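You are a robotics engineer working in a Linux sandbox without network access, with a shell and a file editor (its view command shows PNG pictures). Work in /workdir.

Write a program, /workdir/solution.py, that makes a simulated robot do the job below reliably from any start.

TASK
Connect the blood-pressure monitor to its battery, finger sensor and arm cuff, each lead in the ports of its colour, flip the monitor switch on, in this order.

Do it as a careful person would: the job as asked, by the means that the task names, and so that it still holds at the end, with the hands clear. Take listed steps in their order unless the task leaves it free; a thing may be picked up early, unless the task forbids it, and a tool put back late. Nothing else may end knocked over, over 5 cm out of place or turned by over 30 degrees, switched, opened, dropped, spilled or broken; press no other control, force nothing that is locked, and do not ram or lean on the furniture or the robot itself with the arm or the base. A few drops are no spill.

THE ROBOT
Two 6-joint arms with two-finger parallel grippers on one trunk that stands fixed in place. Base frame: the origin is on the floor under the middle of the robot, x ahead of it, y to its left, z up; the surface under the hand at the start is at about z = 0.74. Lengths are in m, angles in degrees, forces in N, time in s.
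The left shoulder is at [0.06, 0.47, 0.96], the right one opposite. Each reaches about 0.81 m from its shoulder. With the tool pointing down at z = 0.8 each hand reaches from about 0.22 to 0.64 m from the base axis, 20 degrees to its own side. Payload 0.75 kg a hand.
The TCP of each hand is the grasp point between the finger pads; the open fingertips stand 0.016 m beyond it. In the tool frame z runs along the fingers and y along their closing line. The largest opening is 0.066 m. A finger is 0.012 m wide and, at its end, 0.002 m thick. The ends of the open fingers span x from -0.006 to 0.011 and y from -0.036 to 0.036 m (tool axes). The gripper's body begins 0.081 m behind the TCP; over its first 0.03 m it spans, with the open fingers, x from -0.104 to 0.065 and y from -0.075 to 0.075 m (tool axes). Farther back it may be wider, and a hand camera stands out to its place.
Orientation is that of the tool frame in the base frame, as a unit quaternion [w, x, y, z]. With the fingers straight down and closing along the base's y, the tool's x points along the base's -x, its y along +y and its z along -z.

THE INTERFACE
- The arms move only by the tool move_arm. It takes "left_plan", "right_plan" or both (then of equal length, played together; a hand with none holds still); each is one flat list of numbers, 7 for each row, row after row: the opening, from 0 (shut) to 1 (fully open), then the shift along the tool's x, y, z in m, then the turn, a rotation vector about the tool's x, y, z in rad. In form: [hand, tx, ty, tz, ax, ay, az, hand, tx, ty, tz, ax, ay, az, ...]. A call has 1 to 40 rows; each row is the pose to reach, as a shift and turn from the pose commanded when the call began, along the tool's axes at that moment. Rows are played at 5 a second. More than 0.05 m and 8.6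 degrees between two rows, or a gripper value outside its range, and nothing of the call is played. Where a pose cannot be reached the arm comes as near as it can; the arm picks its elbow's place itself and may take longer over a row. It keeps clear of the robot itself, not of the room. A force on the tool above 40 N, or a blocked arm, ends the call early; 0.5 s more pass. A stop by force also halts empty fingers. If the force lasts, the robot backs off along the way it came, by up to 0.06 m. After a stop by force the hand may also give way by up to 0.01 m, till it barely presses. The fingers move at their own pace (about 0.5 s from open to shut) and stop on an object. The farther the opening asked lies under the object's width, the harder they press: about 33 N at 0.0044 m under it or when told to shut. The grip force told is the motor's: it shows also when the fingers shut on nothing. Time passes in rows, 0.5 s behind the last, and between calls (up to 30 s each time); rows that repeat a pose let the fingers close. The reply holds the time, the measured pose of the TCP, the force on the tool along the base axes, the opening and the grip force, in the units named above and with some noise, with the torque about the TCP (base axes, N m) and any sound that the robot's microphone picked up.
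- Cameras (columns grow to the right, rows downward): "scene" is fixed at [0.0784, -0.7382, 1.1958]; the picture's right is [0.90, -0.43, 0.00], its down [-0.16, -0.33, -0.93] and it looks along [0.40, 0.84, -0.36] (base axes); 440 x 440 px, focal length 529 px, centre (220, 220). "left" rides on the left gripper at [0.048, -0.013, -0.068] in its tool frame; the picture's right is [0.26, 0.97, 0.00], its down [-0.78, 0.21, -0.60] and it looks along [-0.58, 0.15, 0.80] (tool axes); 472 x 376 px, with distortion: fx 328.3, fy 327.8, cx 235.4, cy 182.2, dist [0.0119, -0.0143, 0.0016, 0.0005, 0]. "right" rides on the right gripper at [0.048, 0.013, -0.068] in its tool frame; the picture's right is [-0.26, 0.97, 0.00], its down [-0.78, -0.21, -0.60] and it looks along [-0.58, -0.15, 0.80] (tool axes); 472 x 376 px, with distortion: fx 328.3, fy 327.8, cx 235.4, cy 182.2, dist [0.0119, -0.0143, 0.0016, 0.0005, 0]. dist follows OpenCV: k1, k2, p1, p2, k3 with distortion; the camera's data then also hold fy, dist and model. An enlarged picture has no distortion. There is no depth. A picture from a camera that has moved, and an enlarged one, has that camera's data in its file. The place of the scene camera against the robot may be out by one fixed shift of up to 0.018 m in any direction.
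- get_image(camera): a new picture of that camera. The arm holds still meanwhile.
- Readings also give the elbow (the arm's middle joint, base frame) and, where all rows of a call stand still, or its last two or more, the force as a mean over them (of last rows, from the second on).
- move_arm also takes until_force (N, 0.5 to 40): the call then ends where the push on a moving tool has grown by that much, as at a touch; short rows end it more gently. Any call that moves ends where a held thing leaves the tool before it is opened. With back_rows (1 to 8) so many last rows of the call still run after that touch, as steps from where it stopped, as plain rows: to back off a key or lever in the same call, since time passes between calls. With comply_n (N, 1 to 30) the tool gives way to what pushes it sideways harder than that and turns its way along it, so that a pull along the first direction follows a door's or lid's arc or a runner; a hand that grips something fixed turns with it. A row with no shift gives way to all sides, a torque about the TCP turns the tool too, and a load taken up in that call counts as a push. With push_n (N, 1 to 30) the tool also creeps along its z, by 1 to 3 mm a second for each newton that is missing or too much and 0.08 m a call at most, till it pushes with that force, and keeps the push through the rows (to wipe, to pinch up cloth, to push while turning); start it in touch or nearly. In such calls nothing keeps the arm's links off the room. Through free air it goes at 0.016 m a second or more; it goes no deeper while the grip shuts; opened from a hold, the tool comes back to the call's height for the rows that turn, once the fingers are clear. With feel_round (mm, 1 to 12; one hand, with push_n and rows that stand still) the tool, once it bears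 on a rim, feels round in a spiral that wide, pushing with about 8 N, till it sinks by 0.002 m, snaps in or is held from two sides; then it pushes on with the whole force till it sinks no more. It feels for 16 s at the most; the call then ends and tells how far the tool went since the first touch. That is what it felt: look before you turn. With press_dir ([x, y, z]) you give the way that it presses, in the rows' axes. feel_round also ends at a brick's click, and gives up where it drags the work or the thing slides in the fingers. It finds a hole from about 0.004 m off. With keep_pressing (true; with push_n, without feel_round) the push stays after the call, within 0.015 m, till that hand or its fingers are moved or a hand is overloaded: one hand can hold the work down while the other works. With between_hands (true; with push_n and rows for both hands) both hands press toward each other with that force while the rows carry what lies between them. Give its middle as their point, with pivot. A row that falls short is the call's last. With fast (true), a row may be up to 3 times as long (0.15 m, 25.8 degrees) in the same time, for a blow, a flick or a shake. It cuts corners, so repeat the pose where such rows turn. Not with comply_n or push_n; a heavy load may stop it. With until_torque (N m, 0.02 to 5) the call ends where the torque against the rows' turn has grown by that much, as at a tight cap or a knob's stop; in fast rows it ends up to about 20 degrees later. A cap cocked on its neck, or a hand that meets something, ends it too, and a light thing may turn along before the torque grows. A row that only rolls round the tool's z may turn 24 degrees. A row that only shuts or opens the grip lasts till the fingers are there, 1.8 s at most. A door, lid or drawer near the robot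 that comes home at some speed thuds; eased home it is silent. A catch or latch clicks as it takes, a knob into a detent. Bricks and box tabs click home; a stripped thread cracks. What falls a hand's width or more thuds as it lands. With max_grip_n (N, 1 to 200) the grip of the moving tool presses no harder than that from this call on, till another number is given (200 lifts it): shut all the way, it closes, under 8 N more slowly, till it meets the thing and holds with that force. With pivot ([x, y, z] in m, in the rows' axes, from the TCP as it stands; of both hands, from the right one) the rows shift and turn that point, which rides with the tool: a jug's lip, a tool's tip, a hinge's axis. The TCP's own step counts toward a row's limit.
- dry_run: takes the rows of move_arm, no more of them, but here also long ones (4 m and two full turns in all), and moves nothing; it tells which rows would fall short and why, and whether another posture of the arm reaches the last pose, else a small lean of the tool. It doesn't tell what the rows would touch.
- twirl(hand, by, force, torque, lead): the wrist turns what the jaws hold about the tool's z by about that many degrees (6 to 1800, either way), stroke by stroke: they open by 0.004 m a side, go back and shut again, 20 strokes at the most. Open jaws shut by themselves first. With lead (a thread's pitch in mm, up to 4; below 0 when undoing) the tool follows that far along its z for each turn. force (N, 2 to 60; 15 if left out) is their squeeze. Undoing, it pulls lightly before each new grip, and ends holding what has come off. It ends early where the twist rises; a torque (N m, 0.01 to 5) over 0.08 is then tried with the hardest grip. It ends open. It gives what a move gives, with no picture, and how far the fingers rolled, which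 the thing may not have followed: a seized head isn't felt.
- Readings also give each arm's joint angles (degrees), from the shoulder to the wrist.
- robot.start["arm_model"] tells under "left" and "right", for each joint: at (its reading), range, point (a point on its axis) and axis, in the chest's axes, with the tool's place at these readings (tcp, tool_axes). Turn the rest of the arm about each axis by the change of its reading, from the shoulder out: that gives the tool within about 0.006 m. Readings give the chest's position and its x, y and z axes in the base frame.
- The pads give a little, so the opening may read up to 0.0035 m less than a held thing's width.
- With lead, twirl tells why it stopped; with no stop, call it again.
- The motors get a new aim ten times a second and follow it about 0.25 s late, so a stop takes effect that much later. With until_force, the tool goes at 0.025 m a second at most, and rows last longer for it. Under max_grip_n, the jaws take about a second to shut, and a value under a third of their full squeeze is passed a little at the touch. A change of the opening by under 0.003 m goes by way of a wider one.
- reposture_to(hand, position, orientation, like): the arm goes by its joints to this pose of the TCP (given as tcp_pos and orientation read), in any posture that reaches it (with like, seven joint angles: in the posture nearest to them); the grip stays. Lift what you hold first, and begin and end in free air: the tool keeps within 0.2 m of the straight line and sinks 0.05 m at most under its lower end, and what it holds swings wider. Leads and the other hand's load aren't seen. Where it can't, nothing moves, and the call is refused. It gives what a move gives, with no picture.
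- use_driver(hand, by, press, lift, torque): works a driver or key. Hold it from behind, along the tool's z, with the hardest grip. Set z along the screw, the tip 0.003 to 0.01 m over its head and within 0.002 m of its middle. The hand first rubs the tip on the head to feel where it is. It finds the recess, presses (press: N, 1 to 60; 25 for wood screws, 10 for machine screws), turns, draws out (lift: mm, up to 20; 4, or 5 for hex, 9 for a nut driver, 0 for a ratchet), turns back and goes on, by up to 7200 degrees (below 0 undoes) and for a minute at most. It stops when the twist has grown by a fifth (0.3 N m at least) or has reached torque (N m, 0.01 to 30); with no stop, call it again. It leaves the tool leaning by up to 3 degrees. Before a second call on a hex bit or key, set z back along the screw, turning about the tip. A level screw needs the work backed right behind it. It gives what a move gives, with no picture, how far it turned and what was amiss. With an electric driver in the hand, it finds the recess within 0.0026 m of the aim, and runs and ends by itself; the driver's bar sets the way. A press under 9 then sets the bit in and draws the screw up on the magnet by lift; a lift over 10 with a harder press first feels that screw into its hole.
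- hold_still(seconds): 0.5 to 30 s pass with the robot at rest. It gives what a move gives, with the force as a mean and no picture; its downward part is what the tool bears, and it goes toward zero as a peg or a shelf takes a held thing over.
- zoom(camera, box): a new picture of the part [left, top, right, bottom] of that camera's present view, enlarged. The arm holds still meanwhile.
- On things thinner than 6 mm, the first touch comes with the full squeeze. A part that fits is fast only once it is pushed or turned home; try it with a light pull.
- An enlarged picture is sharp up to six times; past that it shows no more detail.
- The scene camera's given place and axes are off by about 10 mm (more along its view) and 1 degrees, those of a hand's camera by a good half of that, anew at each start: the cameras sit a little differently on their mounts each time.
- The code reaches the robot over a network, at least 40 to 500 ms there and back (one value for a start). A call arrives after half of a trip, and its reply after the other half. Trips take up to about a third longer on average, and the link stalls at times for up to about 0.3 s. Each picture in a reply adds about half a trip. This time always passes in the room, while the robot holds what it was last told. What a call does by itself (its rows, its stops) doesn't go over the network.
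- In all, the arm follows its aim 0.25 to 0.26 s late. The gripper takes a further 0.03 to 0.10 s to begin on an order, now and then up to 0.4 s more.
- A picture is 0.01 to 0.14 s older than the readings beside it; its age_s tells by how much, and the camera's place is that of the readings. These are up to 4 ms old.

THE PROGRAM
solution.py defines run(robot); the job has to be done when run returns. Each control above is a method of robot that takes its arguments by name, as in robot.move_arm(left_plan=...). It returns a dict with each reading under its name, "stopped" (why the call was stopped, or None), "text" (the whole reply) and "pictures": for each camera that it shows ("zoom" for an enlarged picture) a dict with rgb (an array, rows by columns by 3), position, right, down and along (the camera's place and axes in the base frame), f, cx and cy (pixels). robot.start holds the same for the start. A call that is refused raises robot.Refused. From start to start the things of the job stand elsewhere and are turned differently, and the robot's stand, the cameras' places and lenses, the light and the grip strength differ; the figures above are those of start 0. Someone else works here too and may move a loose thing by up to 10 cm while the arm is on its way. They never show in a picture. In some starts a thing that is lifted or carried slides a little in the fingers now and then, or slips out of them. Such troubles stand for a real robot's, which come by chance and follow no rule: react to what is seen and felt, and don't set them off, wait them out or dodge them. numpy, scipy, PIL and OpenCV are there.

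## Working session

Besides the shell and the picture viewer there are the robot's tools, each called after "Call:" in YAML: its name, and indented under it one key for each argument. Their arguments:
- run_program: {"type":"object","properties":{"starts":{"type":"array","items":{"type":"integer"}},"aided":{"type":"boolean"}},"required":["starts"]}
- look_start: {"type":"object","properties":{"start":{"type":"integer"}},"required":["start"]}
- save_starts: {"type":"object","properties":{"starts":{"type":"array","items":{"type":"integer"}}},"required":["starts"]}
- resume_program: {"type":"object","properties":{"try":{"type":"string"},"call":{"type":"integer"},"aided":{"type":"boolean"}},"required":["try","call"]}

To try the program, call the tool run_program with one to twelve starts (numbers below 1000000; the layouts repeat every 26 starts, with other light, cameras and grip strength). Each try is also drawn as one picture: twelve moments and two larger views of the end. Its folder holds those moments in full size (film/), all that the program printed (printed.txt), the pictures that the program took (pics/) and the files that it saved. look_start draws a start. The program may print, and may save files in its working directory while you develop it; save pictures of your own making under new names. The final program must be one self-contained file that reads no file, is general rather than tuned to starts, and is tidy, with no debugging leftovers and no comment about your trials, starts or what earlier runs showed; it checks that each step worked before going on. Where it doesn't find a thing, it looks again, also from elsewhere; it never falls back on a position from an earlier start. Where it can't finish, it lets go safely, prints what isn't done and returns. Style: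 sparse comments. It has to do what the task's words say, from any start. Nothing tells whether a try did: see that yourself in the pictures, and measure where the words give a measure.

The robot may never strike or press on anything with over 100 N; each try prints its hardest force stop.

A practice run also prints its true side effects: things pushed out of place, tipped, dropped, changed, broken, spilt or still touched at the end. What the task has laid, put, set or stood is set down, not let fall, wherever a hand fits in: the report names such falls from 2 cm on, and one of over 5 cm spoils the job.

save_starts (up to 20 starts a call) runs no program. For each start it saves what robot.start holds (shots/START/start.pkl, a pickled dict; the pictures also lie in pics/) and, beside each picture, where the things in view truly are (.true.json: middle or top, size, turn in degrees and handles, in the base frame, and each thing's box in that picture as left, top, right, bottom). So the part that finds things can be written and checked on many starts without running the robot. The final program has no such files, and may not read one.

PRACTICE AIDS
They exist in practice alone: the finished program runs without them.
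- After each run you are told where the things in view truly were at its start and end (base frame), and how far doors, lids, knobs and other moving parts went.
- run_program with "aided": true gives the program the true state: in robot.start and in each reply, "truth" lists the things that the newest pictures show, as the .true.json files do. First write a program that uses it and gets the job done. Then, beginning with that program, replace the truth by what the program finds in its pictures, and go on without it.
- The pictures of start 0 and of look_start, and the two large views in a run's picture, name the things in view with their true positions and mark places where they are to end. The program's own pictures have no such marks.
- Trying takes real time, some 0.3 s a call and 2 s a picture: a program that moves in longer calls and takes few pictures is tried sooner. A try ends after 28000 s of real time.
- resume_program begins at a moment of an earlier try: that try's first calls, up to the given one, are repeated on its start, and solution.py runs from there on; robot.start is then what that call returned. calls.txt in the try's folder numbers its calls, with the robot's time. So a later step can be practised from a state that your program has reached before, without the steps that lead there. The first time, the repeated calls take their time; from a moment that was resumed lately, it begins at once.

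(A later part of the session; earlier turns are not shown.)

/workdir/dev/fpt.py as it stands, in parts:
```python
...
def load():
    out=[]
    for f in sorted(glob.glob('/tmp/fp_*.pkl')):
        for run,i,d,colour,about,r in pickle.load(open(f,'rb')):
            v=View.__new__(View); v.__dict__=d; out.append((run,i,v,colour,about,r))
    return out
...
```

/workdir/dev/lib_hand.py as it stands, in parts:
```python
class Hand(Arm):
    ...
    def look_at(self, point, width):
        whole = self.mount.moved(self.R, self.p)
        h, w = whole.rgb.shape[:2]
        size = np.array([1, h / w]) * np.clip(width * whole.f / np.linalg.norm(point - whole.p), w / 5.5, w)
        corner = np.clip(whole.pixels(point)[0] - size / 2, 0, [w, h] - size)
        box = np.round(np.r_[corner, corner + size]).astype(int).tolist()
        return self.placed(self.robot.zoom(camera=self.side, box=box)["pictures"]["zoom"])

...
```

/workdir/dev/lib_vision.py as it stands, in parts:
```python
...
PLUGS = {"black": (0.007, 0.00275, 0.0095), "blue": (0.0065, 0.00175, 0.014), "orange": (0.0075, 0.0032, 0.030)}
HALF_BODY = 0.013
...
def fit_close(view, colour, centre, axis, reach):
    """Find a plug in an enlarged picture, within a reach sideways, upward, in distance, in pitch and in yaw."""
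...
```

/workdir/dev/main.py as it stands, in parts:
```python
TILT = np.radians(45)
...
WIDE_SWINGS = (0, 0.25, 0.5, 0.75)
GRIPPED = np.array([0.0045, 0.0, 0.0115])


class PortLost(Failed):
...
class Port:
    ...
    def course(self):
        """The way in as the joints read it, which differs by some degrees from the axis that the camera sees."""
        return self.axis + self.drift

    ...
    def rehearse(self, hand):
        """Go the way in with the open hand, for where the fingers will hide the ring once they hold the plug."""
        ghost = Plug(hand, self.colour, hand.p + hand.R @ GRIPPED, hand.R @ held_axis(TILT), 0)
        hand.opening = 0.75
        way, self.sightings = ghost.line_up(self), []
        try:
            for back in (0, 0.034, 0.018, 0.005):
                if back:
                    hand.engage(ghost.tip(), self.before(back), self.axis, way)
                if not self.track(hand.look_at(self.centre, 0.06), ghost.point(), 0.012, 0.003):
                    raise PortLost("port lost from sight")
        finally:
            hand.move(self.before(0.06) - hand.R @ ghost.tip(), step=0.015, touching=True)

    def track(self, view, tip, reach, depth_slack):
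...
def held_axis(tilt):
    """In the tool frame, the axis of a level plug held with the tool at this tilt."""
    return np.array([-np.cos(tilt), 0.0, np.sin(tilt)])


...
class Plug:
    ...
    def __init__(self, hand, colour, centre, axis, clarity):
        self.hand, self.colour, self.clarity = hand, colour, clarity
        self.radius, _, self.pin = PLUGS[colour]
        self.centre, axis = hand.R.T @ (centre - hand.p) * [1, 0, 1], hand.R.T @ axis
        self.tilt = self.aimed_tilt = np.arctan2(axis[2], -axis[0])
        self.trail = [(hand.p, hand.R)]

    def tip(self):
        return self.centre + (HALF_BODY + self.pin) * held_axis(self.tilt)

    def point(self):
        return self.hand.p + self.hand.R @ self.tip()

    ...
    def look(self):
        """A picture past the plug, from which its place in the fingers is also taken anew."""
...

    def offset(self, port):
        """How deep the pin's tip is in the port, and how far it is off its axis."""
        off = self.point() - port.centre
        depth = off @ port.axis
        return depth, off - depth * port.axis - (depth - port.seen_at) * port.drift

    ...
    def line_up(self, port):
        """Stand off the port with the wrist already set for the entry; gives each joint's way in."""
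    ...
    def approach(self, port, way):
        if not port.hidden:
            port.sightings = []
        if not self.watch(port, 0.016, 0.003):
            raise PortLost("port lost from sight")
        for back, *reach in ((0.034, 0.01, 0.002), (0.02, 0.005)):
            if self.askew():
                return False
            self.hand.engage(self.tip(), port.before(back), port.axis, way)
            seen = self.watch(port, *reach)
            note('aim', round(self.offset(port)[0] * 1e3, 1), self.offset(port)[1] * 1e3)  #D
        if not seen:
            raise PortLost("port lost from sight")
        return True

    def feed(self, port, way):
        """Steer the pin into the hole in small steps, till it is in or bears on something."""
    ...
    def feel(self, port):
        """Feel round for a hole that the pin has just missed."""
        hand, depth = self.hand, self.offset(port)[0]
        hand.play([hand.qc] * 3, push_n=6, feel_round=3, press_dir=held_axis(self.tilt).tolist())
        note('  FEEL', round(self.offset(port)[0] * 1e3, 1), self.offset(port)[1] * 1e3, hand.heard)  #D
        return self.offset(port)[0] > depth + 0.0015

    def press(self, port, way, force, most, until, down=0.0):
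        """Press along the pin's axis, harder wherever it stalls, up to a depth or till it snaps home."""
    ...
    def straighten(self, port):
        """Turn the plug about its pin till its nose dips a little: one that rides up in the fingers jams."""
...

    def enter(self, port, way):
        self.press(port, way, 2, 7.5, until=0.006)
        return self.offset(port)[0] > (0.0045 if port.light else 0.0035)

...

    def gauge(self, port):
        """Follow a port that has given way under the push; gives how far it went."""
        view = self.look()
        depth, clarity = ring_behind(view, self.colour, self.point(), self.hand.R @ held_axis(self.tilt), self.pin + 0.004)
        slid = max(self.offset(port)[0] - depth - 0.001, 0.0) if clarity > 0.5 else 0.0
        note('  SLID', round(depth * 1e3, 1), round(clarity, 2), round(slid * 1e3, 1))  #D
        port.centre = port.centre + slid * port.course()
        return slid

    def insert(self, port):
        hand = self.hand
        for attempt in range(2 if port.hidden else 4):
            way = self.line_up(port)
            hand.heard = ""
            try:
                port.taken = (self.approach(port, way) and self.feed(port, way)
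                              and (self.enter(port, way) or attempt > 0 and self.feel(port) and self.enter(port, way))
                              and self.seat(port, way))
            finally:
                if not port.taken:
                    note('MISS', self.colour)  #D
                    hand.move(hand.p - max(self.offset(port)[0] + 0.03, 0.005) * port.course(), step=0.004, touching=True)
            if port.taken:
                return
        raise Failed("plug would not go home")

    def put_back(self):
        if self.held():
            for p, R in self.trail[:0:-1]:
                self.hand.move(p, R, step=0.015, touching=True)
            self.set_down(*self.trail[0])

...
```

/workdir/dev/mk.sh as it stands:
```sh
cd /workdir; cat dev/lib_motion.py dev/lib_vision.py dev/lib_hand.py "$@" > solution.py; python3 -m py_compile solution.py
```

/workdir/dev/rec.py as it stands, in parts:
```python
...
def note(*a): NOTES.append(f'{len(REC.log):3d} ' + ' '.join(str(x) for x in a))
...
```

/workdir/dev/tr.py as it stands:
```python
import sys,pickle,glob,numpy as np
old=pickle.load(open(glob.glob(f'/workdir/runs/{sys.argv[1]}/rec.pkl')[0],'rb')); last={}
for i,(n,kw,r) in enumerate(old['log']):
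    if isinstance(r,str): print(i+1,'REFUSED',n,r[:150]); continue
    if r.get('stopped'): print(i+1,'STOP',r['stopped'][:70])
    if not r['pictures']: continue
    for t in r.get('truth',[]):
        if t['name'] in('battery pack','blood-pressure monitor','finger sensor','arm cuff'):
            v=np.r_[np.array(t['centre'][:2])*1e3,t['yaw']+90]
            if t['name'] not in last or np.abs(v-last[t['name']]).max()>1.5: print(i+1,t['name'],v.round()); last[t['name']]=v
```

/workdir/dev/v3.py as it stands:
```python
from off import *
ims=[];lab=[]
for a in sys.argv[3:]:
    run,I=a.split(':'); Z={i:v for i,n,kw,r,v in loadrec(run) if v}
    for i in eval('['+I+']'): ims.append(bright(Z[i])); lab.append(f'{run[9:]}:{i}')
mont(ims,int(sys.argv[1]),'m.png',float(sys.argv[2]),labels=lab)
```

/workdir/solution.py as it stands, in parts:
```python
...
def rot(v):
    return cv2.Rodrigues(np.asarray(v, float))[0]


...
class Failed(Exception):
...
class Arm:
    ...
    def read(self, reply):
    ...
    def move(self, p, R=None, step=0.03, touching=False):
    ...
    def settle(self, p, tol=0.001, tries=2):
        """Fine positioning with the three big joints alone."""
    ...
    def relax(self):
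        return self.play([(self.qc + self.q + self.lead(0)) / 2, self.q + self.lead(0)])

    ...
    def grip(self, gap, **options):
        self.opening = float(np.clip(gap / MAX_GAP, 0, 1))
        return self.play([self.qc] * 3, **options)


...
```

View /workdir/runs/035_start40/film.png

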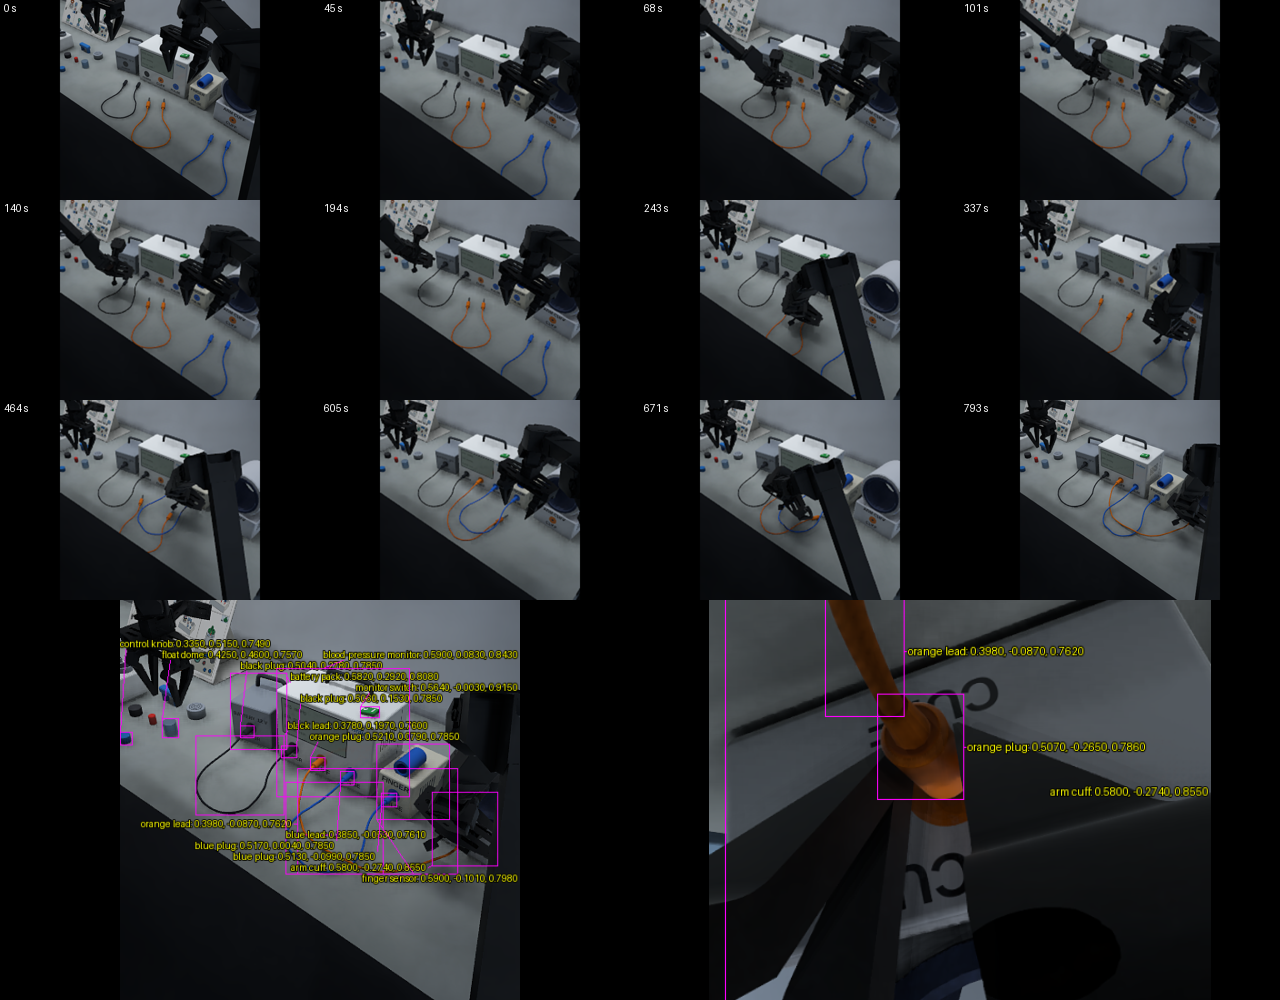

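```bash
cd /workdir/dev; cp main.py main_v7.py; python3 - <<'EOF'
s=open('main.py').read()
s=s.replace('''GRIPPED = np.array([0.0045, 0.0, 0.0115])
''','''GRIPPED = np.array([0.0045, 0.0, 0.0115])
GRIPPER_CORNER = np.array([-0.104, 0.0, -0.081])
''')
s=s.replace('''    def offset(self, port):
        """How deep''','''    def overhang(self):
        """How far the gripper's body stands out beyond the plug's face, where it may meet a tall device."""
        return (GRIPPER_CORNER - self.centre) @ held_axis(self.tilt) - HALF_BODY

    def offset(self, port):
        """How deep''')
s=s.replace('''        self.radius, _, self.pin = PLUGS[colour]
        self.centre, axis''','''        self.radius, _, self.pin = PLUGS[colour]
        self.long = self.pin > 0.02
        self.centre, axis''')
s=s.replace('''            raise PortLost("port lost from sight")
        for back, *reach in''','''            raise PortLost("port lost from sight")
        if self.overhang() > 0.016 and not (self.long or port.light):
            raise Failed("plug slid in the fingers")
        for back, *reach in''')
old=s[s.index('    def enter(self, port, way):'):s.index('    def gauge(self, port):')]
new='''    def regrip(self):
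        """Take a plug that rests deep in its port afresh, with the hand at its proper tilt."""
        hand = self.hand
        hand.relax()
        centre, R = hand.p + hand.R @ self.centre, hand.R @ rot([0, self.tilt - TILT, 0])
        hand.grip(0.028)
        hand.move(centre - R @ GRIPPED, R, step=0.004, touching=True)
        for _ in range(2):
            view = hand.look_at(centre, 0.06)
            centre, axis, _ = fit_close(view, self.colour, centre, R @ held_axis(TILT), (0.006, 0.006, 0.004, 0.1, 0.05))
            note('  REGRIP', hand.R.T @ (centre - hand.p) * 1e3, hand.R.T @ axis * 57.3, round(_, 2))  #D
            hand.settle(centre - hand.R @ GRIPPED)
        self.place(centre, axis)
        hand.grip(0)
        self.look()

    def enter(self, port, way):
        self.press(port, way, 2, 7.5, until=0.006)
        return self.offset(port)[0] > (0.0045 if port.light else 0.0035)

    def seat(self, port, way):
        hand, slid = self.hand, 0.0
        if self.long and self.overhang() > 0.01:
            self.press(port, way, 5, 12, until=0.016)
            self.regrip()
        for stroke in range(3):
            if (stroke or port.light) and not self.long and "snap" not in hand.heard:
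                self.straighten(port)
            # Bearing down on the pin keeps a light device from sliding away.
            self.press(port, way, 5, 16.5 + 2.5 * stroke, self.pin + 0.005, down=4.0 * port.light)
            hand.relax()
            if "snap" not in hand.heard:
                slid += self.gauge(port)
                port.light |= slid > 0.004
            if self.long and "snap" not in hand.heard:
                self.regrip()
            if "snap" in hand.heard or slid > 0.02:
                break
        return "snap" in hand.heard

'''
s=s.replace(old,new)
s=s.replace('''        self.centre, axis = hand.R.T @ (centre - hand.p) * [1, 0, 1], hand.R.T @ axis
        self.tilt = self.aimed_tilt = np.arctan2(axis[2], -axis[0])
        self.trail = [(hand.p, hand.R)]
''','''        self.trail = [(hand.p, hand.R)]
        self.place(centre, axis)

    def place(self, centre, axis):
        self.centre, axis = self.hand.R.T @ (centre - self.hand.p) * [1, 0, 1], self.hand.R.T @ axis
        self.tilt = self.aimed_tilt = np.arctan2(axis[2], -axis[0])
''')
old=s[s.index('    def insert(self, port):'):s.index('    def put_back(self):')]
new='''    def insert(self, port):
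        hand = self.hand
        for attempt in range(2 if port.hidden else 4):
            way = self.line_up(port)
            hand.heard = ""
            try:
                entered = (self.approach(port, way) and self.feed(port, way)
                           and (self.enter(port, way) or attempt > 0 and self.feel(port) and self.enter(port, way)))
                port.taken = entered and self.seat(port, way)
            finally:
                if not port.taken:
                    note('MISS', self.colour)  #D
                    hand.move(hand.p - max(self.offset(port)[0] + 0.03, 0.005) * port.course(), step=0.004, touching=True)
            if port.taken:
                return
            if entered and port.hidden:
                break
        raise Failed("plug would not go home")

'''
s=s.replace(old,new)
open('main.py','w').write(s)
EOF
grep -n "def fit_close" -A42 lib_hand.py lib_vision.py | cut -c1-190 | sed 's/^lib_vision.py-//' ; cd ..; sh dev/mk.sh dev/main.py dev/rec.py; echo "REPLAY=('034_start40',539)" >> solution.py
```

```text
lib_vision.py:280:def fit_close(view, colour, centre, axis, reach):
281-    """Find a plug in an enlarged picture, within a reach sideways, upward, in distance, in pitch and in yaw."""
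282-    distance = np.linalg.norm(centre - view.p)
283-    field, (side, top), sight = edge_field(view, view.f / distance), across(axis), unit(centre - view.p)
284-    blurred = np.pad(gaussian_filter(field, 0.0002 * view.f / distance), 300).astype(np.complex64)
285-    steps = (0.0004, 0.0004, 0.04 * distance, 0.025, 0.05)
286-    a, b, *others = (np.arange(-(r // step), r // step + 1) * step for r, step in zip(reach, steps))
287-    shifts = (a[:, None, None] * side + b[:, None] * unit(np.cross(sight, side))).reshape(-1, 3)
288-
289-    def cells(uv):
290-        return np.round(uv).astype(int) @ [1, blurred.shape[1]]
291-
292-    moves, guesses = cells(view.pixels(centre + shifts) - view.pixels(centre))[:, None], []
293-    for farther, pitch, yaw in itertools.product(*others):
294-        c, n = centre + farther * sight, rot(yaw * top - pitch * side) @ axis
295-        uv, normals = outward(view, *plug_edges(view, colour, c, n))
296-        scores = (blurred.take(cells(uv + 300) + moves, mode="clip") * (normals @ [1, -1j]) ** 2).real.sum(1)
297-        guesses.append((scores.max(), c + shifts[scores.argmax()] * (1 + farther / distance), n))
298-    guesses.sort(key=lambda g: -g[0])
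299-    return max((snap_plug(view, field, colour, centre, axis, g[1:], np.array(reach)) for g in guesses[:12]), key=lambda f: f[2])
300-
301-
302-RING = 0.014
303-
304-
305-def ring_tint(view, colour):
306-    if colour != "black":
307-        return tint(view, colour)
308-    return -np.log(cv2.GaussianBlur(view.rgb.astype(np.float32).max(2), (0, 0), 0.8) + 8)
309-
310-
311-def circle(centre, normal, radius, count=90):
312-    a = np.arange(count) * 2 * np.pi / count
313-    side, top = across(normal)
314-    out = np.cos(a)[:, None] * side + np.sin(a)[:, None] * top
315-    return centre + radius * out, np.cross(normal, out), out
316-
317-
318-def fit_ring(view, colour, centre, normal, spans=(0.004, 0.002, 0.001), turn_slack=0.3, slack=0.05, depth_slack=0.05):
319-    """Refine a port's middle and inward direction on the rim of its coloured ring."""
320-    image, hidden = ring_tint(view, colour), covered(view, colour)
321-    centre0, normal0 = centre, normal
322-    for span in spans:
```

Call:
resume_program:
  try: "034_start40"
  call: 539
  aided: true

```text
start 40: the program ran to its end; ended at 938 s after 127 calls; force stops 0; side effects: none; picture: runs/038_start40/film.png
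truly, at the start (base frame, m): orange lead middle [0.314, -0.052, 0.743]; orange plug middle [0.413, 0.05, 0.747], turned -56.0 degrees; orange plug middle [0.446, 0.001, 0.747], turned -56.0 degrees; black lead middle [0.344, 0.137, 0.743]; black plug middle [0.449, 0.217, 0.747], turned -65.0 degrees; black plug middle [0.474, 0.163, 0.747], turned -65.0 degrees; blue lead middle [0.291, -0.291, 0.743]; blue plug middle [0.413, -0.235, 0.746], turned -78.0 degrees; blue plug middle [0.426, -0.293, 0.746], turned -78.0 degrees; monitor switch middle [0.564, -0.003, 0.915], turned to -10.0 degrees (shut -10.0, open 10.0); arm cuff middle [0.567, -0.27, 0.854], turned -97.0 degrees; finger sensor middle [0.59, -0.101, 0.798], turned -92.0 degrees; blood-pressure monitor middle [0.589, 0.083, 0.843], turned -87.0 degrees
truly, at the end (base frame, m): orange lead middle [0.393, -0.083, 0.761]; orange plug middle [0.521, 0.079, 0.785], turned -87.0 degrees; orange plug middle [0.498, -0.262, 0.785], turned -97.0 degrees; black lead middle [0.378, 0.197, 0.76]; black plug middle [0.504, 0.278, 0.785], turned -79.0 degrees; black plug middle [0.506, 0.153, 0.785], turned -87.0 degrees; blue lead middle [0.384, -0.045, 0.761]; blue plug middle [0.517, 0.004, 0.785], turned -87.0 degrees; blue plug middle [0.513, -0.099, 0.785], turned -92.0 degrees; monitor switch middle [0.564, -0.004, 0.915], turned to 10.0 degrees (shut -10.0, open 10.0); arm cuff middle [0.567, -0.27, 0.854], turned -97.0 degrees; float dome middle [0.425, 0.46, 0.757], turned 90.0 degrees; battery pack middle [0.582, 0.292, 0.808], turned -80.0 degrees; control knob middle [0.335, 0.515, 0.749], turned 90.0 degrees; blood-pressure monitor middle [0.59, 0.083, 0.843], turned -87.0 degrees; finger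 sensor middle [0.59, -0.101, 0.798], turned -92.0 degrees
truly, parts that move: monitor switch turns from -10 (shut) to 10 (open) degrees: -10 at the start, -10 to 10 on the way, 10 at the end
```

```bash
cd /workdir; awk '$1>=539' runs/038_start40/notes.txt | grep -v -E "track|feed" | cut -c1-150 | head -70; cd dev; python3 tr.py 038_start40 | tail -8
```

```text
 [581.3  19.7 785. ]]
540   push 2 7.7 [ 0.1 -0.6 -1. ] [-6.6 -2.9  2.9] 
541   push 5 9.7 [ 0.1 -0.9 -0.7] [-11.8  -4.9   2.8] 
542   push 5 12.0 [ 0.1 -1.  -0.6] [-15.1  -5.5   4.2] 
543   push 5 15.0 [ 0.1 -0.9 -0.8] [-14.5  -6.2   5.4] 
544   push 5 17.5 [ 0.1 -0.9 -0.7] [-15.2  -7.1   5.4] 
548   REGRIP [ 7.1  3.7 11.9] [-39.1  -0.8  41.9] 0.39
550   REGRIP [ 4.8 -0.2 10.3] [-40.3   0.1  40.8] 0.64
554 held [  3.7  -0.  -15.6] 45.4 46 0.0 13.6
554 MISS orange
560 FAILED orange plug slid in the fingers
560 == orange
564 loose orange -0.08
566 loose orange -0.03
568 loose orange -0.13 ([440, -265, 747], -50)
568 cover 0.0
573 port [ 502.  -229.5  796.6] [57.1  2.7  3.4] 1.0
584 plugs ([431, -249, 759], -53)
585 plug [-1.   4.2 66.7] [-42.9   1.6  38. ] 69 [ -7.8 -13.3   4.5]
588 plug [13.2 -3.1 32.3] [-42.7   0.2  38.2] 64 [0.9 1.3 5.2]
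592 plug [ 6.5 -1.9 10. ] [-40.5   0.2  40.5] 58 [-2.5 -4.5 -7.4]
595 plug [ 5.1  0.  11.2] [-40.6  -0.   40.4] 62 [ 5.9  6.5 -2. ]
595 lying [ 5.1  0.  11.2] 44.9 0
598 held [  3.3  -0.2 -11. ] 43.9 50 0.0 13.2
601 held [  3.2  -0.1 -10.9] 43.8 47 0.0 13.2
603 held [  3.4  -0.2 -10.8] 44.1 43 0.0 13.2
603 aim -36.0 [ 0.1  0.2 -1. ]
605 held [  3.4  -0.1 -10.8] 44.1 44 0.0 13.2
605 aim -19.1 [ 0.1 -0.8 -1.5]
610 held [  3.4  -0.1 -10.7] 44.0 43 0.0 13.2
615 held [  3.6  -0.1 -10.8] 44.0 43 0.0 13.2
619 held [  3.7  -0.2 -10.8] 43.9 43 0.0 13.2
628   push 2 5.6 [ 0.  -0.2 -0.1] [-9.5 -5.2  4.2] 
629   push 4 6.6 [ 0.  -0.1 -0.2] [-10.5  -5.1   4.4] 
630   push 5 7.6 [ 0.  -0.4  0.1] [-9.3 -6.3  3.2] 
631   push 6 8.7 [-0.  -0.2  0.2] [-12.5  -4.    4.4] 
632   push 8 10.2 [ 0.  -0.5 -0.2] [-11.9  -3.8   2.1] 
633   push 8 12.0 [ 0.  -0.6 -0.1] [-15.5  -4.    3.6] 
634   push 8 14.0 [ 0.  -0.5 -0.2] [-14.4  -5.4   3.2] 
635   push 8 15.8 [ 0.  -0.7 -0.3] [-13.8  -4.7   2. ] 
636   push 8 17.4 [ 0.1 -0.7 -0.6] [-13.2  -1.4   4.4] 
637   push 8 18.2 [ 0.  -0.6 -0.3] [-18.4  -5.7   4.4] 
638   push 10 18.9 [ 0.1 -0.9 -0.4] [-16.   -3.1   4.9] 
639   push 12 19.6 [ 0.1 -0.9 -0.5] [-21.9  -4.6   5.5] 
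640   push 14 20.4 [ 0.1 -0.8 -0.5] [-19.9  -7.    3.9] 
641   push 15 22.3 [ 0.1 -0.9 -0.6] [-21.1  -4.5   3.3] 
642   push 15 25.4 [ 0.1 -1.2 -0.4] [-21.3  -5.3   3.7] 
643   push 15 29.2 [ 0.1 -1.2 -0.8] [-21.6  -4.7   3. ] heard: snap
654 rocker (array([557.4,  10.8, 913.8]), array([  5.8, -15.4,  54.9]), np.float64(-0.004928219864738117))
657 rocker (array([558. ,  10.7, 915.1]), array([  5.9, -15.3,  54.9]), np.float64(-0.005224019232543378))
661   press [ 1.2  1.5 -0.4] [ 8.8  7.7 13.7] heard: click
665 rocker (array([559. ,   9.4, 916.4]), array([ 4.6,  4.1, 57. ]), np.float64(-0.009417388656895818))
665 taken ALL
3 arm cuff [ 567. -270.   -7.]
3 battery pack [582. 292.  10.]
3 blood-pressure monitor [589.  83.   3.]
3 finger sensor [ 590. -101.   -2.]
```

```bash
cd /workdir/dev; python3 - <<'EOF'
import pickle,numpy as np
np.set_printoptions(precision=1,suppress=True,linewidth=200)
log=pickle.load(open('/workdir/runs/038_start40/rec.pkl','rb'))['log']
for i in range(542,556):
    n,kw,r=log[i]
    T=[t for t in r.get('truth',[]) if t['name']=='orange plug'] if r['pictures'] else []
    T=[t for t in T if t['centre'][1]<-.2]
    print(i+1,n,np.array(r['right_tcp_pos'])*1e3,r['right_finger_gap'],r['right_wrist_force'],np.array(r['right_joint angles']),[(t['centre'],t['tilt']) for t in T], r['stopped'])
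EOF
python3 v3.py 3 1 038_start40:548,550,554
```

```text
543 move_arm [ 466.3 -238.7  800.6] 0.0134 [-14.5, -6.2, 5.4] [ 38.9  26.7   0.  117.7  98.1 -22.4 -67.4] [] None
544 move_arm [ 468.9 -239.   800.7] 0.0134 [-15.2, -7.1, 5.4] [ 38.7  27.    0.  117.2  98.6 -22.4 -68. ] [] None
545 move_arm [ 469.4 -238.8  800.7] 0.0134 [4.9, 4.2, -4.9] [ 38.6  27.    0.  117.2  98.4 -22.3 -67.6] [] None
546 move_arm [ 469.1 -238.7  800.9] 0.0288 [1.5, 2.3, -5.4] [ 38.7  27.    0.  117.2  98.4 -22.5 -67.5] [] None
547 move_arm [ 469.1 -237.2  803.7] 0.0288 [3.7, 2.2, 5.3] [ 41.3  28.3   0.  121.3  71.7 -30.  -39.1] [] NoneTraceback (most recent call last):
  File "<stdin>", line 8, in <module>
KeyError: 'right_tcp_pos'
```

View /workdir/dev/m.png

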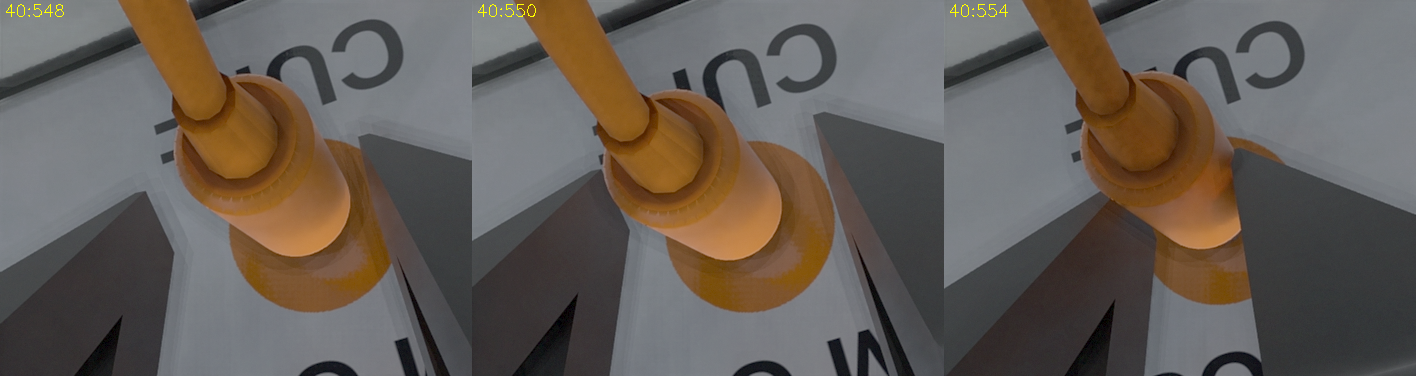

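```bash
cd /workdir/dev; cp main_v7.py main.py; python3 - <<'EOF'
s=open('main.py').read()
s=s.replace('''GRIPPED = np.array([0.0045, 0.0, 0.0115])
''','''GRIPPED = np.array([0.0045, 0.0, 0.0115])
GRIPPER_CORNER = np.array([-0.104, 0.0, -0.081])
''')
s=s.replace('''    def offset(self, port):
        """How deep''','''    def overhang(self):
        """How far the gripper's body stands out beyond the plug's face, where it may meet a tall device."""
        return (GRIPPER_CORNER - self.centre) @ held_axis(self.tilt) - HALF_BODY

    def offset(self, port):
        """How deep''')
s=s.replace('''            note('aim', round(self.offset(port)[0] * 1e3, 1), self.offset(port)[1] * 1e3)  #D
''','''            note('aim', round(self.offset(port)[0] * 1e3, 1), self.offset(port)[1] * 1e3, 'over', round(self.overhang() * 1e3))  #D
            if self.overhang() > 0.012 and not port.light:
                raise Failed("plug slid in the fingers")
''')
s=s.replace("port.light |= slid > 0.004","port.light |= slid > 0.004 and self.pin < 0.02")
old=s[s.index('    def insert(self, port):'):s.index('    def put_back(self):')]
new='''    def insert(self, port):
        hand = self.hand
        for attempt in range(2 if port.hidden else 4):
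            way = self.line_up(port)
            hand.heard = ""
            try:
                entered = (self.approach(port, way) and self.feed(port, way)
                           and (self.enter(port, way) or attempt > 0 and self.feel(port) and self.enter(port, way)))
                port.taken = entered and self.seat(port, way)
            finally:
                if not port.taken:
                    note('MISS', self.colour)  #D
                    hand.move(hand.p - max(self.offset(port)[0] + 0.03, 0.005) * port.course(), step=0.004, touching=True)
            if port.taken:
                return
            if entered and port.hidden:
                break
        raise Failed("plug would not go home")

'''
s=s.replace(old,new)
open('main.py','w').write(s)
EOF
python3 - <<'EOF'
# overhang at the last look before each snap, from notes
import glob,re,numpy as np
out=[]
for f in sorted(glob.glob('/workdir/runs/0[23][0-9]_*/notes.txt')):
    if f.split('/')[-2][:3] not in ('029','030','031','032','033','034'): continue
    for l in open(f):
        if ' == ' in l: col=l.split()[-1]
        if ' held ' in l:
            m=re.search(r'\[(.*?)\] ([\d.]+)',l); c=np.array(m[1].split(),float); t=np.radians(float(m[2]))
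        if 'snap' in l:
            x=(-c[0]-c[2])*.7071; z=(c[0]-c[2])*.7071
            out.append((round((104+x)*np.cos(t)-(81+z)*np.sin(t)-13,1),col,f.split('/')[-2]))
print(sorted(out)[-10:])
EOF
cd ..; sh dev/mk.sh dev/main.py dev/rec.py
```

```text
[(np.float64(7.7), 'blue', '034_start24'), (np.float64(7.8), 'blue', '033_start25'), (np.float64(7.9), 'black', '030_start2'), (np.float64(8.4), 'orange', '030_start2'), (np.float64(8.6), 'black', '030_start0'), (np.float64(9.0), 'orange', '029_start9'), (np.float64(9.3), 'black', '030_start2'), (np.float64(10.7), 'blue', '034_start35'), (np.float64(11.3), 'blue', '033_start31'), (np.float64(12.2), 'orange', '030_start2')]
```

```bash
cd /workdir/dev; python3 - <<'EOF'
s=open('main.py').read()
s=s.replace('if self.overhang() > 0.012 and not port.light:','if self.overhang() > (0.012 if self.colour == "orange" else 0.017):')
open('main.py','w').write(s)
EOF
cd ..; sh dev/mk.sh dev/main.py dev/rec.py
```

```text
(no output)
```

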